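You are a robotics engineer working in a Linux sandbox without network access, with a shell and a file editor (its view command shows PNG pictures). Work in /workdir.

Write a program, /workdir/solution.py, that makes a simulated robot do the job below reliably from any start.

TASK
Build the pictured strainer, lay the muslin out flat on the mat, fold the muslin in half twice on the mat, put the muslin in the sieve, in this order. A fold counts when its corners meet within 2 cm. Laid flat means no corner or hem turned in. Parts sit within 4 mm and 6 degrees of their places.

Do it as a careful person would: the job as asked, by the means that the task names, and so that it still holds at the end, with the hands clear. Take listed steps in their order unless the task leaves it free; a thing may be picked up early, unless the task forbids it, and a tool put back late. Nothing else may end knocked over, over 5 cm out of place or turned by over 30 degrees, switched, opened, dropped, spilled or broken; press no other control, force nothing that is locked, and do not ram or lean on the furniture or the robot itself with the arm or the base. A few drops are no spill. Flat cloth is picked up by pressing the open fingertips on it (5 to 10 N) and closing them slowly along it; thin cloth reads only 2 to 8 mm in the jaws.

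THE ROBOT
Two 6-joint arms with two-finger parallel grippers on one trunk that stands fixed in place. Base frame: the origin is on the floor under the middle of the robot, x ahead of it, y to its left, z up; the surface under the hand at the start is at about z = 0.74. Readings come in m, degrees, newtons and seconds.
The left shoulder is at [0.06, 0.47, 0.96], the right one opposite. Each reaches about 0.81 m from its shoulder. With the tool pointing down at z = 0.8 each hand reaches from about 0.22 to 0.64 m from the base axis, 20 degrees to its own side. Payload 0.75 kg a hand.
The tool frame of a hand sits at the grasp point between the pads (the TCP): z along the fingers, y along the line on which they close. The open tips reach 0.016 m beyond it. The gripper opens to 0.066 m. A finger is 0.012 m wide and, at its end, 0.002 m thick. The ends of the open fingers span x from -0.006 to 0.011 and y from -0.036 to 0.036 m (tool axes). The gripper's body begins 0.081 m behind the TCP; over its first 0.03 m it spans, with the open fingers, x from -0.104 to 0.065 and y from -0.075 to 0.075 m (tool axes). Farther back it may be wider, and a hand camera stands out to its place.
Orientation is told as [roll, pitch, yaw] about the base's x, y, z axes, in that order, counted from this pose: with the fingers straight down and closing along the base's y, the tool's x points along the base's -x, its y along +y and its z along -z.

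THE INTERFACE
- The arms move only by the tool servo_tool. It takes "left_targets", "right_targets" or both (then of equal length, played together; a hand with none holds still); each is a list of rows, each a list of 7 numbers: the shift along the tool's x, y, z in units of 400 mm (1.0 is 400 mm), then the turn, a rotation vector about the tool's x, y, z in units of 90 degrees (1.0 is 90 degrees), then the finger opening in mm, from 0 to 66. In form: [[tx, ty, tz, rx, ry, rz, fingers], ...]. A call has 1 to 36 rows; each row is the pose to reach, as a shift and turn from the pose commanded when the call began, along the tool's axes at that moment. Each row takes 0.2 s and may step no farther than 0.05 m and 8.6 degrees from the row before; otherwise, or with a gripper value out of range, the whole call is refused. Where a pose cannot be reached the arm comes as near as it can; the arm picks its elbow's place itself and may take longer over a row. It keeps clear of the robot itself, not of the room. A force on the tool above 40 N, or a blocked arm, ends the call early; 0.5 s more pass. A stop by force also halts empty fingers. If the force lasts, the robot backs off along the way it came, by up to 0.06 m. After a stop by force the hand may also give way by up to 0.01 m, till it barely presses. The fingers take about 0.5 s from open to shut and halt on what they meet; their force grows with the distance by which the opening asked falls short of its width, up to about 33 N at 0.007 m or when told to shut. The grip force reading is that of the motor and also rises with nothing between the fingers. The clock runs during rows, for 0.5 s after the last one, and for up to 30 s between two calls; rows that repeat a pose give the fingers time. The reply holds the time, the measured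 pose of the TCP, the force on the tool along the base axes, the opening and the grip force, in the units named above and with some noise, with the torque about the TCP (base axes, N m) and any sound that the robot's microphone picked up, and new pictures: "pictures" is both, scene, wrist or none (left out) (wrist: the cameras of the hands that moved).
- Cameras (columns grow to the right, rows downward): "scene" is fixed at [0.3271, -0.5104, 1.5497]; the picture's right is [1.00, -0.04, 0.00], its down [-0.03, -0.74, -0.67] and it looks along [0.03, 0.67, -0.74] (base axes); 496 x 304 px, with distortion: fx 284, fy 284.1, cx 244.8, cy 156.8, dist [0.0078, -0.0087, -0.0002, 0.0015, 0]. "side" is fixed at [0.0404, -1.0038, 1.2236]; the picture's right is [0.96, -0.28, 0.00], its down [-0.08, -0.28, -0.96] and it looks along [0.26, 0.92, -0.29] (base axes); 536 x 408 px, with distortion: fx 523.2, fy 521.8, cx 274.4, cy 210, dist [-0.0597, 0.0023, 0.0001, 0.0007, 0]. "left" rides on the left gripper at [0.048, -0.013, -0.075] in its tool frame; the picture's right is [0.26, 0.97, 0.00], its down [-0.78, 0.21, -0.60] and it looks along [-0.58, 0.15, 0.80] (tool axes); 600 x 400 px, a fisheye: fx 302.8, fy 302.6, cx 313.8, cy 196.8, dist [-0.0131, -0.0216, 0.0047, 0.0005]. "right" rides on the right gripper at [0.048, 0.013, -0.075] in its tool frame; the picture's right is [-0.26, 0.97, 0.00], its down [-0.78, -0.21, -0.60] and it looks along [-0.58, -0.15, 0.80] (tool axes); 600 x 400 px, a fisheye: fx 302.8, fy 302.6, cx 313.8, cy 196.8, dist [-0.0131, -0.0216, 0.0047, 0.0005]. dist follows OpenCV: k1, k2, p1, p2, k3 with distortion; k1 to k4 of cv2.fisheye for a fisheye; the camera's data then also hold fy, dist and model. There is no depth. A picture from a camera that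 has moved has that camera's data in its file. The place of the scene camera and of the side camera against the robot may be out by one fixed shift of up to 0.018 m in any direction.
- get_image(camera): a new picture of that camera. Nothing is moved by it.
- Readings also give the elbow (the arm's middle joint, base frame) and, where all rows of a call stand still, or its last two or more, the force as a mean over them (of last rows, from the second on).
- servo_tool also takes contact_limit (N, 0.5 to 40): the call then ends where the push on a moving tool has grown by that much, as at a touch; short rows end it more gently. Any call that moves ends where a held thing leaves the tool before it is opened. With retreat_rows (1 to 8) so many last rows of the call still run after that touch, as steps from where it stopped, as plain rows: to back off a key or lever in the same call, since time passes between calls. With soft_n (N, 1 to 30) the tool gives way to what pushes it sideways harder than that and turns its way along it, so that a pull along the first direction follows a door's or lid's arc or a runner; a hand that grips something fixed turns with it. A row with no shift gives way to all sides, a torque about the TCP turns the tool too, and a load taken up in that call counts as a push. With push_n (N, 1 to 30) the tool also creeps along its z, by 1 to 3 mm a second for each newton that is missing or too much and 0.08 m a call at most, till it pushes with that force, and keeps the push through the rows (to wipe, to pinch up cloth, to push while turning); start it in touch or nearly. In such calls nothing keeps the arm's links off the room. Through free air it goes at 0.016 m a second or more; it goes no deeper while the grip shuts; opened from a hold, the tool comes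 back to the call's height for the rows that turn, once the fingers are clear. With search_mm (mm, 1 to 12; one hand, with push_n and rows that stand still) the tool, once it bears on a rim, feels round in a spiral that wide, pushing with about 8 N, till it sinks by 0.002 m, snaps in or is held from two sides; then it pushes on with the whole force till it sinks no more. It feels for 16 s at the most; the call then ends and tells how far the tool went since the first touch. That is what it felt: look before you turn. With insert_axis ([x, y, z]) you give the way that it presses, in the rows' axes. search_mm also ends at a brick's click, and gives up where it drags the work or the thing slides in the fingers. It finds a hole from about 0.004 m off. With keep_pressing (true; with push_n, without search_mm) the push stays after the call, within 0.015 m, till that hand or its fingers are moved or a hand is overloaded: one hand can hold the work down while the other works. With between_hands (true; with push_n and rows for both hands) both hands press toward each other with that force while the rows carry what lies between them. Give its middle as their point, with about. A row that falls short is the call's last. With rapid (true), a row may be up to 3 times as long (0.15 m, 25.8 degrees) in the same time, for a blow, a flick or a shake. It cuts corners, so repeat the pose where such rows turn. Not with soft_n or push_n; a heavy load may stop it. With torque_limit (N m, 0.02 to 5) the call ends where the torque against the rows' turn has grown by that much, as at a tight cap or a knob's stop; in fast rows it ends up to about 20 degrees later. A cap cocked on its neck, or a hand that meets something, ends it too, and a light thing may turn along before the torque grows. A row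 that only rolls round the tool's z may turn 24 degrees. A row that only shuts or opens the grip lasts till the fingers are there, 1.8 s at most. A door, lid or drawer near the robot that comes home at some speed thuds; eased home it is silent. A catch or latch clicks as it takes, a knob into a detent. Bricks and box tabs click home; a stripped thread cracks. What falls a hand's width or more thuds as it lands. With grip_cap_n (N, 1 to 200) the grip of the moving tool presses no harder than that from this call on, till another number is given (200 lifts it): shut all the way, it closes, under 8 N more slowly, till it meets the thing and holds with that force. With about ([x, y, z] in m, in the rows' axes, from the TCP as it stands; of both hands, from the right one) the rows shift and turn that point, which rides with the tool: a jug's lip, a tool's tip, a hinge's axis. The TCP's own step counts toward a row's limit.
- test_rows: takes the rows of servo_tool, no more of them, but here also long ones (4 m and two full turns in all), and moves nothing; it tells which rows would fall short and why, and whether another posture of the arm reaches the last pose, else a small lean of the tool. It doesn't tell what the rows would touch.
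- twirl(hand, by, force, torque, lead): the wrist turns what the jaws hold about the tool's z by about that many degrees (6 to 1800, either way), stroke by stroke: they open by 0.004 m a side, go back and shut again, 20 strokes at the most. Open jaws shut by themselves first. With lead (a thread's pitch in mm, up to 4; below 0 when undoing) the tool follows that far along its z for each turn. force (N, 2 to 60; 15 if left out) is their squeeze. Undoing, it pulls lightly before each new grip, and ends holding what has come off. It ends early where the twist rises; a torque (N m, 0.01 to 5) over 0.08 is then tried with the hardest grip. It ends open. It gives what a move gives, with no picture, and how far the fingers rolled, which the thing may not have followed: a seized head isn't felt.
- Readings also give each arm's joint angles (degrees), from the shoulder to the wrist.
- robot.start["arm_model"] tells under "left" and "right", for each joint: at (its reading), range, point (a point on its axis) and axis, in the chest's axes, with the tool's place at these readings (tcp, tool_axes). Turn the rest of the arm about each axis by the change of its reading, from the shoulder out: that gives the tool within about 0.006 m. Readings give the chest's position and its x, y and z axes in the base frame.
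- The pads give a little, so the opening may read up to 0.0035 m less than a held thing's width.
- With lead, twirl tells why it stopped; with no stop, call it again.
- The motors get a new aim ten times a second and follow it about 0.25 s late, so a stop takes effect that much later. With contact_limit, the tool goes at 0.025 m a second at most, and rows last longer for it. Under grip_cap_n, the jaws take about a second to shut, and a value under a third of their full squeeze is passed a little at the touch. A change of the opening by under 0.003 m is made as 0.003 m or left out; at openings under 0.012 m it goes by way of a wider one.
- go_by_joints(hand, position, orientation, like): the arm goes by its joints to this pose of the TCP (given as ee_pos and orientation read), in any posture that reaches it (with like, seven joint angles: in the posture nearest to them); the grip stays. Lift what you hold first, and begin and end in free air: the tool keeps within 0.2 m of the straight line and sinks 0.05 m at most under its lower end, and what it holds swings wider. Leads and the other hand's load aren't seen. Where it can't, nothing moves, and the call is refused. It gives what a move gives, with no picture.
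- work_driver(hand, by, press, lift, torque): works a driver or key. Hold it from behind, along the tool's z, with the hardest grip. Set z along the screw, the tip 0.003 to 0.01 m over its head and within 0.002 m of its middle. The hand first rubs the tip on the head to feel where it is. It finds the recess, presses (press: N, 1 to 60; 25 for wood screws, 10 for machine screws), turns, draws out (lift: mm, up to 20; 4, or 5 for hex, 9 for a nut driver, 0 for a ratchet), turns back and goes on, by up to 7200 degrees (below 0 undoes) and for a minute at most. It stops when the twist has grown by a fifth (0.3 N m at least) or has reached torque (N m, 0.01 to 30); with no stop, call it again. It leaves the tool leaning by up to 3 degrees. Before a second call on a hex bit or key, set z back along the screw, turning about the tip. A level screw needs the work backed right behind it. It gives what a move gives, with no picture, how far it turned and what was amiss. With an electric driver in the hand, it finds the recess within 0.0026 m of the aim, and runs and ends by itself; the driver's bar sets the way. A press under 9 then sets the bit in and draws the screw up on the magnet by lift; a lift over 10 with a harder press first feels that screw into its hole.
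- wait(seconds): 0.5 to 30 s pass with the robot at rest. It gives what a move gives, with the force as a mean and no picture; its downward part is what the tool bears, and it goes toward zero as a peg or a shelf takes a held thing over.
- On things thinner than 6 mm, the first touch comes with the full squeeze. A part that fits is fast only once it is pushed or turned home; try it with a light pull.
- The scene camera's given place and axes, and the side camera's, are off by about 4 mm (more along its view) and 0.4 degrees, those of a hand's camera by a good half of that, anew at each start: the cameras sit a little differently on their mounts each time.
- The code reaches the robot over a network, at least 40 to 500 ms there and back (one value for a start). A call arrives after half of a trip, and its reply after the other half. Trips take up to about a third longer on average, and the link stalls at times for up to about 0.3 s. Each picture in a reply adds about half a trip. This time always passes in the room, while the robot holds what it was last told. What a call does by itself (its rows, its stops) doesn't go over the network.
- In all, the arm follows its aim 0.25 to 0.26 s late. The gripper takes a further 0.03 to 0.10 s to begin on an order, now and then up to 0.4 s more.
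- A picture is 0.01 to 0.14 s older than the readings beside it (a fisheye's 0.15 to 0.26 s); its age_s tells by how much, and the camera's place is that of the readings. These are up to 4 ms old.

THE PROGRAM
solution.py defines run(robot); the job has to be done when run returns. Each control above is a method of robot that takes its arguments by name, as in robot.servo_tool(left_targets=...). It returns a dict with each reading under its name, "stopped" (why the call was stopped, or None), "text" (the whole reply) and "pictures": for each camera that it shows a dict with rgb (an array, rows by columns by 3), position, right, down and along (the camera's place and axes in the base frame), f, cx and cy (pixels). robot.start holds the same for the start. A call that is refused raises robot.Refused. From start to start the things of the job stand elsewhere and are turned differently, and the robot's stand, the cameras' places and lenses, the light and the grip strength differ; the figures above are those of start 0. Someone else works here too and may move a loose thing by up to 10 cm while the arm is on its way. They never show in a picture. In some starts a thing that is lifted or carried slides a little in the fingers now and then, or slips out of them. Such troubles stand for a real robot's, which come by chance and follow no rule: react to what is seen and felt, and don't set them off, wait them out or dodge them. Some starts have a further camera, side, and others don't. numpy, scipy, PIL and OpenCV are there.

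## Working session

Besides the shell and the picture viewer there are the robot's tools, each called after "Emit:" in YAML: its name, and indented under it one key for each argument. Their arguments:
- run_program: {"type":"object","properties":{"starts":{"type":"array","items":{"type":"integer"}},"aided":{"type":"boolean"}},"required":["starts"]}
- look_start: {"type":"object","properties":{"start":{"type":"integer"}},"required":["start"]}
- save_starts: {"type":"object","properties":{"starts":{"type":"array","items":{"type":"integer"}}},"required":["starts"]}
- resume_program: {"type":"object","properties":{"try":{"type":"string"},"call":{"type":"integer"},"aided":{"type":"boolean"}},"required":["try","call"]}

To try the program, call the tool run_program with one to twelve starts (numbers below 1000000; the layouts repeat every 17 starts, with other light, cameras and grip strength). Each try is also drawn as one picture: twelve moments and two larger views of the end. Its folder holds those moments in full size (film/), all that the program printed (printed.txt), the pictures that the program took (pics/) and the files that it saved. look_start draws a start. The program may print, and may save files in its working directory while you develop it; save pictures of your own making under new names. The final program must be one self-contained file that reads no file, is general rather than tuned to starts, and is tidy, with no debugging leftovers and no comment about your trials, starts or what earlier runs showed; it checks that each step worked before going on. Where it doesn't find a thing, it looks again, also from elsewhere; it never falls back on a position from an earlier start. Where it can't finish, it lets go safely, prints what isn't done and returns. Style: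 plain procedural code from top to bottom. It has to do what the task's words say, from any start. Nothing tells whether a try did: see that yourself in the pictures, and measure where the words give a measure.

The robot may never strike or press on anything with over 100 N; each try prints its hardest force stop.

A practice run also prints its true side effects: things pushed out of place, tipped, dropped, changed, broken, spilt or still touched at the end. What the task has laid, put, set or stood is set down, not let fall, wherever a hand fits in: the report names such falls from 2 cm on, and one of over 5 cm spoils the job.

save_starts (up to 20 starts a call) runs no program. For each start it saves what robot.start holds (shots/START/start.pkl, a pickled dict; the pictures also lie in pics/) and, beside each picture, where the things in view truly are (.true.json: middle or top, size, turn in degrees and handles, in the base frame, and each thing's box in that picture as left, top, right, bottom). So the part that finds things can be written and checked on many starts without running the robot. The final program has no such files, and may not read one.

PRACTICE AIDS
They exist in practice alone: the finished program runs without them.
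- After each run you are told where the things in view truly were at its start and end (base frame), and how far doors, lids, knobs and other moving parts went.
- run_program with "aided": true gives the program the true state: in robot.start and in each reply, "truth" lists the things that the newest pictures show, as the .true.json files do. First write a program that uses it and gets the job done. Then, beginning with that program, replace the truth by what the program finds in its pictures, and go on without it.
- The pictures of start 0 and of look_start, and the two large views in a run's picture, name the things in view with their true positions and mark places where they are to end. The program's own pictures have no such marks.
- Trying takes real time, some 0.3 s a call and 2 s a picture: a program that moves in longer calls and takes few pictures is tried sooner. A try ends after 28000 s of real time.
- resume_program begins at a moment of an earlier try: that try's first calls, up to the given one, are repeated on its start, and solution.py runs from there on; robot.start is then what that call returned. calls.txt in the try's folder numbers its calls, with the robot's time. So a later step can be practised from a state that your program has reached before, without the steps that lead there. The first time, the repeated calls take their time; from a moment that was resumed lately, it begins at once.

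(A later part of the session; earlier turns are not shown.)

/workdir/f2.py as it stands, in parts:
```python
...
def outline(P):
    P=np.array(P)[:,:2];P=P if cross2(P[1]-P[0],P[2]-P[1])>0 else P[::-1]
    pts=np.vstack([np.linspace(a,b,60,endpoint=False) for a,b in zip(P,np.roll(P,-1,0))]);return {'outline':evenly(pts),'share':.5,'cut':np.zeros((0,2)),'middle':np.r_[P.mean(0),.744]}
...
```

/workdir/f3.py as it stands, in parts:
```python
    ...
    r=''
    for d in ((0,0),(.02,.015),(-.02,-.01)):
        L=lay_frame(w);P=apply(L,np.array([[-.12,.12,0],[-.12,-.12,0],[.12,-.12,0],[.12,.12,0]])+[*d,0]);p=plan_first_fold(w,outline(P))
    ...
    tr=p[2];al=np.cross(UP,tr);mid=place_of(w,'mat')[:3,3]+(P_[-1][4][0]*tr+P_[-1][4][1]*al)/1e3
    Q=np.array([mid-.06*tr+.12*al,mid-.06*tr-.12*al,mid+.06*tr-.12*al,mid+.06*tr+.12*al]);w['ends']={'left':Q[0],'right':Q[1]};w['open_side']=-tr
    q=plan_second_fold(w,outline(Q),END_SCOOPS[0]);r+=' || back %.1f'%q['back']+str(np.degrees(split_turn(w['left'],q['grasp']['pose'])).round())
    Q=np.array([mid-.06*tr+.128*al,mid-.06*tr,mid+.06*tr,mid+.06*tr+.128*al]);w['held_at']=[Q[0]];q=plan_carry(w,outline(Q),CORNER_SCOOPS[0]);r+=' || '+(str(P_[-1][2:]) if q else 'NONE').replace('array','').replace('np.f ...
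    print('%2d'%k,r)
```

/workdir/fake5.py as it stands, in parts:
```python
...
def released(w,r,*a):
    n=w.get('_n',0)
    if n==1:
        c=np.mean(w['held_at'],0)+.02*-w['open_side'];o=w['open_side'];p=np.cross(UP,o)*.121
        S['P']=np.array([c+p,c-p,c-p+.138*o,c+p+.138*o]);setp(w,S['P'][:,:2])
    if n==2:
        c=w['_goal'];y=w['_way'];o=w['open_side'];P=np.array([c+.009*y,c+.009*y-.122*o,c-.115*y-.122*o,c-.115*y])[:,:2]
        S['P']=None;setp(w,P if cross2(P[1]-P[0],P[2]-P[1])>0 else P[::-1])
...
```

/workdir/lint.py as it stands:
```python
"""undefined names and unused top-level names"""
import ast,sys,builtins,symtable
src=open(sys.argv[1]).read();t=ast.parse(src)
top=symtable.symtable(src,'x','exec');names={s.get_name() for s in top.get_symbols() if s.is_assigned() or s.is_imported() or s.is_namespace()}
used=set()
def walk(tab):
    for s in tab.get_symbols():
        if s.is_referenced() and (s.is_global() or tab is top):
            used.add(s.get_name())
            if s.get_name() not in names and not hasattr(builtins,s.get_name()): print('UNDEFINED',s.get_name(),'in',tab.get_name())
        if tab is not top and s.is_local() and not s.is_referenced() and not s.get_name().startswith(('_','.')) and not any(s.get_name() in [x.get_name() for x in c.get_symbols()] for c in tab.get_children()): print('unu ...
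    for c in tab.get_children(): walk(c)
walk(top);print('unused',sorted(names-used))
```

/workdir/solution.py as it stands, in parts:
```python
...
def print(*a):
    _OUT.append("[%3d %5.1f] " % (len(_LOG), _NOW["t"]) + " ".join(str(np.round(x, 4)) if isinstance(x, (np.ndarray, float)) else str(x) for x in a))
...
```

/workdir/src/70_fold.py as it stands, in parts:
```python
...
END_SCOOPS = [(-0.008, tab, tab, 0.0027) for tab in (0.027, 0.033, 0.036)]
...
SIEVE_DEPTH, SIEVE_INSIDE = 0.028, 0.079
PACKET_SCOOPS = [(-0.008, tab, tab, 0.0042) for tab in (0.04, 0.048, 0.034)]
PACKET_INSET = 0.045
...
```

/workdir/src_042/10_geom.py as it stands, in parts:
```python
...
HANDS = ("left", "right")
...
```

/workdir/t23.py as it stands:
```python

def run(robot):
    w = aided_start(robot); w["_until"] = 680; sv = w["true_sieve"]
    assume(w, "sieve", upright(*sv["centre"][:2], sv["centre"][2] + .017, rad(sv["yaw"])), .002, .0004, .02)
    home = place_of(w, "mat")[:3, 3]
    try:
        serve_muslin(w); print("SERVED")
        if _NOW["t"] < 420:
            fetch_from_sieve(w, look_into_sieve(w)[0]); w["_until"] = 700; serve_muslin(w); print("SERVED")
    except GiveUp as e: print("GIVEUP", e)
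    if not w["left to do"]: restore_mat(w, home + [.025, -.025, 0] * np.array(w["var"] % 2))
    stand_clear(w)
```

```bash
cd /workdir && ./mk hooks.py t23.py && python3 - <<'EOF'
s=open('f3.py').read()
s=s.replace("w['ends']={'left':Q[0],'right':Q[1]};w['open_side']=-tr","E={h:{'corner':Q[i],'way':-tr,'aside':al*(1-2*i),'points':np.zeros((1,2))} for i,h in enumerate(HANDS)}")
s=s.replace("outline(Q),END_SCOOPS[0])","outline(Q),E,END_SCOOPS[0])").replace("CORNER_SCOOPS","PACKET_SCOOPS")
s=s.replace("for d in ((0,0),(.02,.015),(-.02,-.01)):","for d in ((0,0),):")
s=s.replace("    Q=np.array([mid-.06*tr+.128*al,","    for mid in (mid,mid+[0,.02,0],mid+[.02,0,0]): Q=np.array([mid-.06*tr+.128*al,")
open('f3.py','w').write(s)
EOF
(python3 f3.py 0,1,2,3,4,5,6,7,8 > /tmp/a.txt 2>&1 & python3 f3.py 9,10,11,12,13,14,15,16 > /tmp/b.txt 2>&1; wait); cat /tmp/a.txt /tmp/b.txt | sed -e 's/\. */ /g' -e 's/  */ /g' | cut -c1-260
```

```text
 0 | -0 7 0 [-10 -10 ] 10 || back 0 6[ -3 -10 -40 ] || (([-0 6, -0 8, 0 ]), (0 0), ([ -4 , 3 , -40 ]), ([ 0 , -0 , 1 ])) 26 || (([-0 6, -0 8, 0 ]), (0 0), ([ -4 , 3 , -40 ]), ([ 0 , -0 , 1 ])) 7 || (([-0 6, -0 8, 0 ]), (0 0), ([ -4 , 3 , -40 ]), ([ 0 , -0 , 1 
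 1 | -0 7 0 [ 10 -40 ] 10 || back 0 6[ 0 -7 -40 ] || (([-0 6, -0 8, 0 ]), (0 0), ([ -4 , 3 , -40 ]), ([ 0 , -0 , 3 ])) 52 || (([-0 6, -0 8, 0 ]), (0 0), ([ -4 , 3 , -40 ]), ([ 0 , -0 , 3 ])) 32 || (([-0 6, -0 8, 0 ]), (0 0), ([ -4 , 3 , -40 ]), ([ 0 , -0 , 3 ]
 2 | -0 7 0 [ -0 -20 ] 5 || back 0 6[ 3 -3 -40 ] || (([-0 6, -0 8, 0 ]), (0 0), ([ -4 , 3 , -40 ]), ([ 0 , -0 , -3 ])) 28 || (([-0 6, -0 8, 0 ]), (0 0), ([ -4 , 3 , -40 ]), ([ 0 , -0 , -3 ])) 9 || (([-0 6, -0 8, 0 ]), (0 0), ([ -4 , 3 , -40 ]), ([ 0 , -0 , -3 
 3 | -0 7 0 [-10 -20 ] 10 || back 0 6[ 0 -7 -40 ] || (([-0 6, -0 8, 0 ]), (0 0), ([ -4 , 3 , -40 ]), ([ 0 , -0 , -11 ])) 21 || (([-0 6, -0 8, 0 ]), (0 0), ([ -4 , 3 , -40 ]), ([ 0 , -0 , -11 ])) 1 || (([-0 6, -0 8, 0 ]), (0 0), ([ -4 , 3 , -40 ]), ([ 0 , -0 , 
 4 | -0 7 0 [ 10 -20 ] 10 || back 0 6[ 0 -7 -40 ] || (([-0 6, -0 8, 0 ]), (0 0), ([ -4 , 3 , -40 ]), ([ 0 , -0 , 1 ])) 31 || (([-0 6, -0 8, 0 ]), (0 0), ([ -4 , 3 , -40 ]), ([ 0 , -0 , 1 ])) 12 || (([-0 6, -0 8, 0 ]), (0 0), ([ -4 , 3 , -40 ]), ([ 0 , -0 , 1 ]
 5 | -0 7 0 [-10 -10 ] 5 || back 0 6[ 0 -7 -40 ] || (([-0 6, -0 8, 0 ]), (0 0), ([ -4 , 3 , -40 ]), ([ 0 , -0 , 1 ])) 23 || (([-0 6, -0 8, 0 ]), (0 0), ([ -4 , 3 , -40 ]), ([ 0 , -0 , 1 ])) 4 || (([-0 6, -0 8, 0 ]), (0 0), ([ -4 , 3 , -40 ]), ([ 0 , -0 , 1 ]))
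 6 | -0 7 0 [30 0 ] 10 || back 0 6[ 0 -7 -40 ] || (([-0 6, -0 8, 0 ]), (0 0), ([ -4 , 3 , -40 ]), ([ 0 , -0 , -2 ])) 34 || (([-0 6, -0 8, 0 ]), (0 0), ([ -4 , 3 , -40 ]), ([ 0 , -0 , -2 ])) 14 || (([-0 6, -0 8, 0 ]), (0 0), ([ -4 , 3 , -40 ]), ([ 0 , -0 , -2 ]
 7 | -0 7 0 [ 10 -10 ] 5 || back 0 6[ 3 -3 -40 ] || (([-0 6, -0 8, 0 ]), (0 0), ([ -4 , 3 , -40 ]), ([ 0 , -0 , -4 ])) 29 || (([-0 6, -0 8, 0 ]), (0 0), ([ -4 , 3 , -40 ]), ([ 0 , -0 , -4 ])) 9 || (([-0 6, -0 8, 0 ]), (0 0), ([ -4 , 3 , -40 ]), ([ 0 , -0 , -4 
 8 | -0 7 0 [10 -0 ] 0 || back 0 6[ 3 -3 -40 ] || (([-0 6, -0 8, 0 ]), (0 0), ([ -4 , 3 , -40 ]), ([ 0 , -0 , -9 ])) 26 || (([-0 6, -0 8, 0 ]), (0 0), ([ -4 , 3 , -40 ]), ([ 0 , -0 , -9 ])) 6 || (([-0 6, -0 8, 0 ]), (0 0), ([ -4 , 3 , -40 ]), ([ 0 , -0 , -9 ])
 9 | -0 7 0 [ 20 -10 ] 10 || back 0 6[ 0 -7 -40 ] || (([-0 6, -0 8, 0 ]), (0 0), ([ -4 , 3 , -40 ]), ([ 0 , -0 , -1 ])) 29 || (([-0 6, -0 8, 0 ]), (0 0), ([ -4 , 3 , -40 ]), ([ 0 , -0 , -1 ])) 9 || (([-0 6, -0 8, 0 ]), (0 0), ([ -4 , 3 , -40 ]), ([ 0 , -0 , -1
10 | -0 7 0 [-10 -40 ] 5 || back 0 6[ 0 -7 -40 ] || (([-0 6, -0 8, 0 ]), (0 0), ([ -4 , 3 , -40 ]), ([ 0 , -0 , -6 ])) 39 || (([-0 6, -0 8, 0 ]), (0 0), ([ -4 , 3 , -40 ]), ([ 0 , -0 , -6 ])) 19 || (([-0 6, -0 8, 0 ]), (0 0), ([ -4 , 3 , -40 ]), ([ 0 , -0 , -6
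11 | -0 7 0 [ -0 -10 ] 10 || back 0 6[ 0 -7 -40 ] || (([-0 6, -0 8, 0 ]), (0 0), ([ -4 , 3 , -40 ]), ([ 0 , -0 , 3 ])) 22 || (([-0 6, -0 8, 0 ]), (0 0), ([ -4 , 3 , -40 ]), ([ 0 , -0 , 3 ])) 2 || (([-0 6, -0 8, 0 ]), (0 0), ([ -4 , 3 , -40 ]), ([ 0 , -0 , 3 ])
12 | -0 7 0 [-0 0 ] 10 || back 0 6[ 3 -3 -40 ] || (([-0 6, -0 8, 0 ]), (0 0), ([ -4 , 3 , -40 ]), ([ 0 , -0 , 1 ])) 34 || (([-0 6, -0 8, 0 ]), (0 0), ([ -4 , 3 , -40 ]), ([ 0 , -0 , 1 ])) 15 || (([-0 6, -0 8, 0 ]), (0 0), ([ -4 , 3 , -40 ]), ([ 0 , -0 , 1 ])) 
13 | -0 7 0 [ 10 -10 ] 10 || back 0 6[ 0 -7 -40 ] || (([-0 6, -0 8, 0 ]), (0 0), ([ -4 , 3 , -40 ]), ([ 0 , -0 , -1 ])) 23 || (([-0 6, -0 8, 0 ]), (0 0), ([ -4 , 3 , -40 ]), ([ 0 , -0 , -1 ])) 4 || (([-0 6, -0 8, 0 ]), (0 0), ([ -4 , 3 , -40 ]), ([ 0 , -0 , -1
14 | -0 7 0 [ -0 -10 ] 10 || back 0 6[ 0 -7 -40 ] || (([-0 6, -0 8, 0 ]), (0 0), ([ -4 , 3 , -40 ]), ([ 0 , -0 , 3 ])) 40 || (([-0 6, -0 8, 0 ]), (0 0), ([ -4 , 3 , -40 ]), ([ 0 , -0 , 3 ])) 22 || (([-0 6, -0 8, 0 ]), (0 0), ([ -4 , 3 , -40 ]), ([ 0 , -0 , 3 ]
15 | -0 7 0 [ -0 -10 ] 10 || back 0 6[ 0 -7 -40 ] || (([-0 6, -0 8, 0 ]), (0 0), ([ -4 , 3 , -40 ]), ([ 0 , -0 , 0 ])) 26 || (([-0 6, -0 8, 0 ]), (0 0), ([ -4 , 3 , -40 ]), ([ 0 , -0 , 0 ])) 6 || (([-0 6, -0 8, 0 ]), (0 0), ([ -4 , 3 , -40 ]), ([ 0 , -0 , 0 ])
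16 | -0 7 0 [ -0 -20 ] 10 || back 0 6[ 0 -7 -40 ] || (([-0 6, -0 8, 0 ]), (0 0), ([ -4 , 3 , -40 ]), ([ 0 , -0 , -84 ])) 27 || (([-0 6, -0 8, 0 ]), (0 0), ([ -4 , 3 , -40 ]), ([ 0 , -0 , -84 ])) 7 || (([-0 6, -0 8, 0 ]), (0 0), ([ -4 , 3 , -40 ]), ([ 0 , -0 , 
```

```bash
cd /workdir && sed -i "s/o=w\['open_side'\]/o=w['open_side']/" fake5.py && timeout 250 python3 fake5.py 8 0 2>&1 | cut -c1-170 | tail -40; ls fake*.py; cat src/55_build.py
```

```text
[ 61 177.7] overhang right [ 6.4 -0.5]
[ 67 193.7] overhang left [0.7 0. ]
[ 67 193.7] overhang right [ 0.6 -0.3]
[ 74 214.8] turn (-0.008, 0.027, 0.027, 0.0027) 0.6 -0.88 [0.6 0.8 0. ]
[ 87 250.9] overhang left [9.3 0.7]
[ 93 267.5] overhang left [9.3 0.7]
[ 93 267.5] FOLDED
[ 94 272.4] carry (-0.008, 0.04, 0.04, 0.0042) [-0.6 -0.8  0. ] 0.0 [ -4.   3. -40.] [  0.  -0. -14.]
[161 449.7] SIDE 1
[181 513.7] overhang left [ 6.5 -0.4]
[181 513.7] overhang right [ 6.7 -0.5]
[187 529.7] overhang left [ 0.5 -0.1]
[187 529.7] overhang right [0.6 0. ]
[194 550.8] turn (-0.008, 0.027, 0.027, 0.0027) 0.6 -0.88 [0.6 0.8 0. ]
[207 586.9] overhang left [9.4 0.1]
[213 603.5] overhang left [9.4 0.1]
[213 603.5] FOLDED
[214 608.4] carry (-0.008, 0.04, 0.04, 0.0042) [-0.6 -0.8  0. ] 0.0 [ -4.   3. -40.] [  0.  -0. -14.]
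start 0
wall 19 cpu 19 [236 660.0] mat off [-0.6462  0.1554 -0.0961]
[ 42 117.0] SIDE 1
[ 62 179.0] overhang left [6.3 0.5]
[ 62 179.0] overhang right [6.5 0.6]
[ 68 193.8] overhang left [0.4 0.2]
[ 68 193.8] overhang right [ 0.5 -0. ]
[ 75 212.7] turn (-0.008, 0.027, 0.027, 0.0027) 0.6 -0.8 [0.6 0.8 0. ]
[ 88 248.6] overhang left [9.3 0.7]
[ 94 265.2] overhang left [9.3 0.7]
[ 94 265.2] FOLDED
[ 95 270.1] carry (-0.008, 0.04, 0.04, 0.0042) [-0.6 -0.8  0. ] 0.0 [ -4.   3. -40.] [ 0. -0. -7.]
[162 451.8] SIDE 1
[182 513.8] overhang left [ 6.7 -0.1]
[182 513.8] overhang right [6.6 0.6]
[188 528.8] overhang left [0.6 0.1]
[188 528.8] overhang right [ 0.5 -0. ]
[195 547.7] turn (-0.008, 0.027, 0.027, 0.0027) 0.6 -0.8 [0.6 0.8 0. ]
[208 583.8] overhang left [9.6 0.5]
[214 600.4] overhang left [9.6 0.5]
[214 600.4] FOLDED
[215 605.3] carry (-0.008, 0.04, 0.04, 0.0042) [-0.6 -0.8  0. ] 0.0 [ -4.   3. -40.] [ 0. -0. -7.]
fake.py
fake2.py
fake3.py
fake4.py
fake5.py


# ---------------------------------------------------------------- building the strainer

HELD_DOUBT = spread([0.0015, 0.001, 0.002], np.radians([2.0, 2.0, 1.5]))
SLIPS = [np.r_[0, 0, slide, np.radians(turn), 0] for slide in (0.0, 0.006, 0.012)
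         for turn in ((0, 0), (5, 0), (-5, 0), (11, 0), (-11, 0), (0, 6), (0, -6), (0, 13), (0, -13))]

# Where the fingertips meet on a part (how far out and down, how far they lean in, at how many places round it),
# how wide it is there, and how far the fingers open (mm). The hopper is taken across its lip and the plate's edge.
GRIPS = {"dish": {"out": 0.0375, "down": 0.01, "lean": 0.0, "places": 12, "width": 0.003, "open": 26.0},
         "can": {"out": 0.0265, "down": 0.018, "lean": 0.0, "places": 12, "width": 0.003, "open": 26.0},
         "hopper": {"out": 0.1043, "down": 0.0032, "lean": 0.085, "places": 2, "width": 0.0306, "open": 46.0},
         "sieve": {"out": 0.0835, "down": 0.02, "lean": 0.0, "places": 4, "width": 0.009, "open": 30.0},
         **dict.fromkeys(POSTS, {"width": 0.018, "open": 38.0})}


def grasps_of(w, name):
    """The left tool's poses that grip a part where it stands, each with a cost."""
    place, grip = place_of(w, name), GRIPS[name]
    if name in POSTS:
        way = outward(w, "left", place[:3, 3]) - yaw_of(place)
        return [(place @ pose(R, -UP * 0.011 - R @ [0.003, 0, 0]), 4 * lean) for lean in (0.0, 0.12, 0.24, 0.36)
                for R in (tool_axes(way + turn, -lean) for turn in np.arange(-1.2, 1.3, 0.3))]
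    return [(place @ at_tip(rot(heading(angle + np.pi / 2) * grip["lean"]) @ tool_axes(angle + flip),
                            grip["out"] * heading(angle) - UP * grip["down"]), -10 * (place[2, :3] @ heading(angle)) * grip["out"])
            for angle in np.arange(grip["places"]) * 2 * np.pi / grip["places"] for flip in (-np.pi / 2, np.pi / 2)]


def finger_room(w, T, opening):
    """The least gap between the open fingers and what stands there."""
    tips = [[0.003, side * (opening / 2000 + out), z, radius] for side in (-1, 1)
            for out, z, radius in ((0.0, 0.008, 0.008), (0.004, -0.01, 0.013), (0.008, -0.035, 0.018))]
    return room_left(np.c_[apply(T, np.array(tips)[:, :3]), np.array(tips)[:, 3]], w["blocks"].values())


def seat_of(w, job, turn):
    """Where a part belongs, turned by this much."""
    return place_of(w, job["on"]) @ upright(*job["at"], turn)


def choose_grasp(w, job):
    """The grip (the tool's pose in the part's frame) and the turn of the seat that suit both ends of the way."""
    name, options = job["part"], []
    place, period = place_of(w, name), THINGS[name]["period"]
    unturned = wrap(yaw_of(place) - yaw_of(place_of(w, job["on"])))
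    for T, cost in grasps_of(w, name):
        if not (fits(w, "left", T, 0.002) and fits(w, "left", raised(T, 0.035), 0.002)):
            continue
        for turn in np.arange(-np.pi, np.pi, period) if period else unturned + np.array([0.0, 0.7, -0.7]):
            goal = seat_of(w, job, turn) @ inv(place) @ T
            ends = [split_turn(w["left"], end)[2] - outward(w, "left", end[:3, 3]) for end in (T, goal)]
            if fits(w, "left", goal, 0.002) and fits(w, "left", raised(goal, 0.04), 0.002):
                room = min(finger_room(w, T, GRIPS[name]["open"]), room_left(arm_balls(w, "left", T), w["blocks"].values()), 0.02)
                near = max(0.26 - np.linalg.norm(goal[:2, 3] - w["left"]["points"][1][:2]), 0)
                options.append((cost - 60 * room + 8 * near + 0.1 * (ends[0] ** 2 + ends[1] ** 2) + abs(wrap(turn - unturned))
                                + 2 * (abs(ends[1] - ends[0]) > 2) + w["chance"].uniform(0, 0.1), inv(place) @ T, turn))
    if not options:
        raise GiveUp("no way to grip the " + name)
    return min(options, key=lambda option: option[0])[1:]


def last_view(w):
    pictures = w["reply"]["pictures"]
    return make_view(w, "left", pictures["left"]) if "left" in pictures else look(w, "left")


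def take(w, name, grip):
    """Grip a part; give its pose in the tool's frame, or None if it was not there."""
    over = raised(place_of(w, name) @ grip, 0.03 + max(THINGS[name]["above"] - tip_of(grip)[2] - 0.015, 0))
    start = tool(w, "left")
    height = max(start[2, 3], over[2, 3] + 0.03)
    travel(w, {"left": within_reach(w["left"], raised(over, min(height - over[2, 3], 0.06)))}, {"left": [over]},
           grip=GRIPS[name]["open"], learn=True, pictures="wrist")
    loosen(w, name, 0.001, 0.005)
    if not spot(w, last_view(w), name, share=0.48):
        return None
    w["blocks"].pop(name)
    goal = place_of(w, name) @ grip
    move(w, "left", raised(goal, over[2, 3] - goal[2, 3] - 0.012), goal, step=0.012, learn=True)
    settle(w, "left", goal, 0.0012, TIP, 2)
    print("at grasp", miss_of(w, "left", goal, TIP) * 1e3, w["left"]["force"])  # DEV
    held = inv(tool(w, "left")) @ place_of(w, name)
    if np.linalg.norm(miss_of(w, "left", goal, TIP)) < 0.005:
        set_grips(w, ["left"], 0.0)
        print("gripped", w["left"]["opening"], w["reply"]["left_grasp_force"])  # DEV
        if holds(w, name):
            return held
    release(w, name)
    note_block(w, name)
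    return None


def holds(w, name):
    """Whether the opening is what the part's wall or shaft gives."""
    width = GRIPS[name]["width"]
    return max(width - 0.0045, 0.0002) < w["left"]["opening"] < width + 0.004


def release(w, name):
    """Open the fingers and lift them clear."""
    T = tool(w, "left")
    set_grips(w, ["left"], min(GRIPS[name]["open"], 1000 * w["left"]["opening"] + 16))
    for _ in range(3):
        if move(w, "left", raised(T, 0.03), within_reach(w["left"], raised(T, 0.06)), step=0.02):
            break
    regain_aims(w, ["left"])


def pose_in_hand(w, view, name, gripped):
    """Fit the held part's pose in the tool's frame, trying slides and tilts if it is not as it was gripped."""
    shape, to_camera, options = THINGS[name]["shape"], inv(mount(w, "left")), [(0.0, gripped)]
    for slip in SLIPS:
        held = pose(p=TIP / 2) @ from6(slip) @ pose(p=-TIP / 2) @ gripped
        doubt = motions(held) @ HELD_DOUBT @ motions(held).T
        fit = fit_outline(view, to_camera @ held, shape, doubt, reaches_for(view, to_camera @ held, doubt, shape))
        if fit["share"] > (0.7 if slip.any() else 0.45) and fit["hits"] > 15:
            options.append((fit["share"] * fit["hits"] / (1.4 if slip.any() else 1.0), inv(to_camera) @ fit["pose"]))
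        if not slip.any(): first = fit  # DEV
        if fit["share"] > (0.9 if slip.any() else 0.75):
            break
    print("in hand", name, first["hits"], round(first["share"], 2), round(max(o[0] for o in options), 1), (to6(max(options, key=lambda option: option[0])[1] @ inv(gripped)) * [1e3, 1e3, 1e3, 57.3, 57.3, 57.3]).round(1), w["left"]["opening"])  # DEV
    return max(options, key=lambda option: option[0])[1]


def footprint(name, place, step=0.01):
    return apply(place, rectangle(*THINGS[name]["half"], 0, ANY, step)[:, :3])


def way_over(w, name, start, seat):
    """The part's poses that lift it clear of the others and bring it over its seat."""
    thing = THINGS[name]
    lifted = raised(start, (0.07 if name == "hopper" else 0.025) + max(thing["half"]) * np.sin(tilt_of(start)))
    taller = [block for block in w["blocks"].values() if block[0][2, 3] > lifted[2, 3] - thing["below"]]
    asides = [shifted(levelled(lifted), 0.02 * (k > 0) * heading(k * np.pi / 4)) for k in range(9)]
    aside = max(asides, key=lambda T: min([0.02] + [beyond_block(block, footprint(name, T)).min() for block in taller]))
    swept = np.vstack([footprint(name, between(aside, seat, share)) for share in np.linspace(0, 1, 25)])
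    tops = [block[0][2, 3] for block in w["blocks"].values() if beyond_block(block, swept).min() < 0.02]
    height = max(max(tops + [TABLE]) + 0.016 + thing["below"], lifted[2, 3], seat[2, 3] + 0.025)
    return [lifted, raised(aside, min(0.01, height - aside[2, 3])), *(raised(T, height - T[2, 3]) for T in (aside, seat))]


def hide_held(w, view, name, held):
    thing = THINGS[name]
    half_x, half_y = thing["half"]
    plan = np.array([[x, y, 0] for x in (-half_x, half_x) for y in (-half_y, half_y)])
    plan = plan if thing["period"] else circle([0, 0, 0], 1.05 * half_x, ANY, 10)[:, :3]
    lowest = plan * (0.1 if name == "hopper" else 1) - UP * thing["below"]
    hide(view, apply(inv(mount(w, "left")) @ held, np.vstack([plan + UP * thing["above"], lowest])))


def aim_afresh(w, job, gripped):
    """From the last picture, measure the part in the hand and what it goes on; give the part's pose in the tool's frame."""
    view = last_view(w)
    held = pose_in_hand(w, view, job["part"], gripped)
    hide_held(w, view, job["part"], held)
    loosen(w, job["on"], 0.001, 0.003)
    job["seen"] = bool(spot(w, view, job["on"], share=0.55, hits=20)) or job["seen"]
    return held


def lower_in(w, job, goal, foot):
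    """Lower the part from just above its seat until it rests; tell whether it sank in."""
    entry = raised(goal, job["depth"] + 0.005)
    move(w, "left", entry, step=0.006, learn=True)
    settle(w, "left", entry, 0.0006, foot)
    print("at entry", miss_of(w, "left", entry, foot) * 1e3, w["left"]["force"])  # DEV
    free = w["left"]["force"][2]
    for height in (job["depth"] / 2 - 0.001, -0.002) if job["depth"] else (-0.001,):
        move(w, "left", raised(goal, height), step=0.003)
        print("lowered", round(height * 1e3), miss_of(w, "left", goal, foot) * 1e3, w["left"]["force"])  # DEV
        if height > 0 and (w["left"]["force"][2] > free + 5 or miss_of(w, "left", goal, foot)[2] > height + 0.0035):
            return False
    return miss_of(w, "left", goal, foot)[2] < max(job["depth"] / 2, 0.004)


def move_holding(w, name, *goals, **options):
    """Move the held part; tell whether it is still in the hand."""
    for _ in range(3):
        if move(w, "left", *goals, **options) or not holds(w, name):
            break
        regain_aims(w, ["left"])
        goals = goals[-2:]
    return holds(w, name)


def put_back(w, name, route):
    """Take the held part back along its route, and set it down where it came from."""
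    regain_aims(w, ["left"])
    if move_holding(w, name, *route[:0:-1], step=0.025) and move_holding(w, name, raised(route[0], 0.001), step=0.005):
        release(w, name)
        note_block(w, name)


def bring(w, job, gripped, turn):
    """Carry the held part to its seat and set it down; tell whether it was let go there."""
    name, origin = job["part"], tool(w, "left")
    route = [within_reach(w["left"], T @ inv(gripped)) for T in way_over(w, name, origin @ gripped, seat_of(w, job, turn))]
    if not (move_holding(w, name, route[0], step=0.01) and move_holding(w, name, *route[1:], step=0.03, pictures="wrist")):
        return False
    part_state(w, name, "over", gripped)  # DEV
    job["seen"] = bool(THINGS[name]["period"])
    held = aim_afresh(w, job, gripped)
    part_state(w, name, "measured", held)  # DEV
    for attempt in range(6):
        near = raised(seat_of(w, job, turn) @ inv(held), job["depth"] + 0.011)
        if not move_holding(w, name, near, step=0.015, learn=True, pictures="wrist"):
            return False
        held = aim_afresh(w, job, gripped)
        part_state(w, name, "near", held)  # DEV
        goal = shifted(seat_of(w, job, turn) @ inv(held), 0.0015 * (attempt > 1) * heading(1.6 * attempt))
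        if not job["seen"]:
            break
        if (lower_in(w, job, goal, apply(held, [0, 0, -0.1 if name in POSTS else 0])) or not job["depth"]) and holds(w, name):
            assume(w, name, upright(*(tool(w, "left") @ held)[:3, 3], yaw_of(seat_of(w, job, turn))), 0.002, 0.003, 0.02, 0.03)
            release(w, name)
            return True
        regain_aims(w, ["left"])
    if holds(w, name):
        put_back(w, name, [origin @ gripped @ inv(held), *route])
        recheck(w, job["on"])
    return False


def sits(w, job):
    """Whether a picture shows the part in its seat."""
    name, thing = job["part"], THINGS[job["part"]]
    note_block(w, name)
    middle = place_of(w, "base")[:3, 3] + UP * (place_of(w, name)[2, 3] - THINGS["base"]["top"] - 0.02)
    turn = split_turn(w["left"], tool(w, "left"))[2] - outward(w, "left", middle)
    seen = False
    for own in ([turn] if thing["period"] else [None, turn]) + [turn - np.sign(turn) * 1.2]:
        view = look(w, "left") if own is None else view_of(w, middle, own, 0.3 if thing["period"] else 0.24, 0.5)
        loosen(w, job["on"], 0.001, 0.003)
        spot(w, view, job["on"], share=0.55)
        if spot(w, view, name, share=0.55):
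            seen, off = True, inv(seat_of(w, job, 0.0)) @ place_of(w, name)
            print("off seat", name, off[:3, 3] * 1e3, np.degrees([wrap(yaw_of(off), thing["period"] or 7), tilt_of(off)]))  # DEV
            part_state(w, name, "set")  # DEV
            if (np.linalg.norm(off[:2, 3]) < 0.0032 and abs(off[2, 3]) < 0.003 and tilt_of(off) < (0.03 if thing["period"] else 0.07)
                    and (not thing["period"] or abs(wrap(yaw_of(off), thing["period"])) < 0.07)):
                return True
    if not seen:
        find_again(w, name)
    return False


def fit_part(w, job):
    """Pick a part up, set it in its seat and check it, several times if need be."""
    name = job["part"]
    for _ in range(5):
        w["blocks"].pop(name, None)
        grip, turn = choose_grasp(w, job)
        note_block(w, name)
        print("PART", name, np.degrees(turn).round(), np.degrees(split_turn(w["left"], place_of(w, name) @ grip)).round(), grip[:3, 3])  # DEV
        gripped = take(w, name, grip)
        if gripped is not None and bring(w, job, gripped, turn):
            if sits(w, job):
                return
            continue
        if name not in w["blocks"]:
            assume(w, name, upright(*(tool(w, "left") @ gripped)[:2, 3], THINGS[name]["below"] + TABLE + 0.006))
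        regain_aims(w, ["left"])
        rise(w, ["left"], 0.04)
        find_again(w, name)
    raise GiveUp("the %s does not sit in its place" % name)


def build_strainer(w):
    """Fit the parts in the leaflet's order; a job tells the part, what it goes on and where, and how deep it sinks in."""
    fit_part(w, {"part": "dish", "on": "base", "at": (0, 0, 0.012), "depth": 0.012})
    dish = apply(inv(place_of(w, "base")), place_of(w, "dish")[:3, 3])
    fit_part(w, {"part": "can", "on": "base", "at": (dish[0] / 2, dish[1] / 2, 0.044), "depth": 0.0})
    posts = sorted(POSTS, key=lambda name: place_of(w, name)[0, 3])
    holes = sorted(HOLES, key=lambda hole: apply(place_of(w, "base"), hole)[:2] @ [1.0, 0.1])
    for name, hole in zip(posts, holes):
        fit_part(w, {"part": name, "on": "base", "at": hole + UP * 0.1, "depth": 0.011})
    fit_part(w, {"part": "hopper", "on": "base", "at": (0, 0, 0.104), "depth": 0.011})
    fit_part(w, {"part": "sieve", "on": "hopper", "at": (0, 0, 0.034), "depth": 0.008})
```

```bash
cd /workdir && cat > t24.py <<'EOF'

_new_world = new_world
def new_world(robot):
    w = _new_world(robot); w["_until"] = 1130; w["true_corners"] = None
    return w
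_turn_to_mat = turn_to_mat
def turn_to_mat(w):
    print("BUILT"); _turn_to_mat(w)
EOF
./mk hooks.py t24.py && cp -r src src_043 && grep -n "def run\|def aided_start" solution.py && python3 lint.py solution.py | grep -E "UNDEF" ; cat fake4.py | head -30
```

```text
2445:def run(robot):
2507:def aided_start(robot):
2634:def run(robot):
"""run a resumed experiment on the stand-in: fake4.py K  (starts with flat cloth)"""
import fake,sys,os,numpy as np
from fake import *
def rect(c,a,hx,hy): return (apply(upright(*c[:2],0,a),[[-hx,-hy,0],[hx,-hy,0],[hx,hy,0],[-hx,hy,0]])[:,:2])
def hook(name,fn):
    if name not in G: return
    f=G[name]
    def g(w,*a,**k):
        r=f(w,*a,**k);fn(w,r,*a);return r
    G[name]=g
S={}
def setp(w,p): F=S['F'];F.polys=[np.array(p)-F.T['mat'][0]['centre'][:2]];F.n=1
M=lambda w:place_of(w,'mat')[:2,3]
def res(robot,path,strip=os.environ.get('STRIP')):
    w=G['aided_start'](robot);setp(w,rect(M(w),yaw_of(lay_frame(w)),.121,.121));w['true_corners']=np.zeros((4,3));w['on_mat']=True
    if strip: setp(w,rect(M(w),yaw_of(lay_frame(w)),.06,.121));w['closed_side']=-lay_frame(w)[:3,0]
    return w
G['resumed']=res
hook('draw_out',lambda w,r,*a:setp(w,np.array(POLY[2])+M(w)))
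hook('spread_out',lambda w,r,*a:setp(w,rect(M(w),yaw_of(lay_frame(w)),.121,.121)))
def pl(w,r,c,place): S['place']=place
hook('plan_first_fold',pl)
hook('fold_first',lambda w,r,*a:setp(w,rect(S['place'][:2,3],yaw_of(S['place']),.121,.06)))
hook('fold_second',lambda w,r,*a:setp(w,rect(M(w),bearing(w['closed_corner'])+np.pi/4,.06,.06)))
hook('fold_centre',lambda w,r,*a:setp(w,rect(M(w),bearing(w['closed_corner'])+np.pi/4,.06,.06)))
class F3(Fake):
    def servo_tool(s,**k):
        n=s.n;r=Fake.servo_tool(s,**k);s.n=n;return r
os.makedirs('/tmp/fk',exist_ok=True);os.chdir('/tmp/fk')
for k in map(int,sys.argv[1:]):
```

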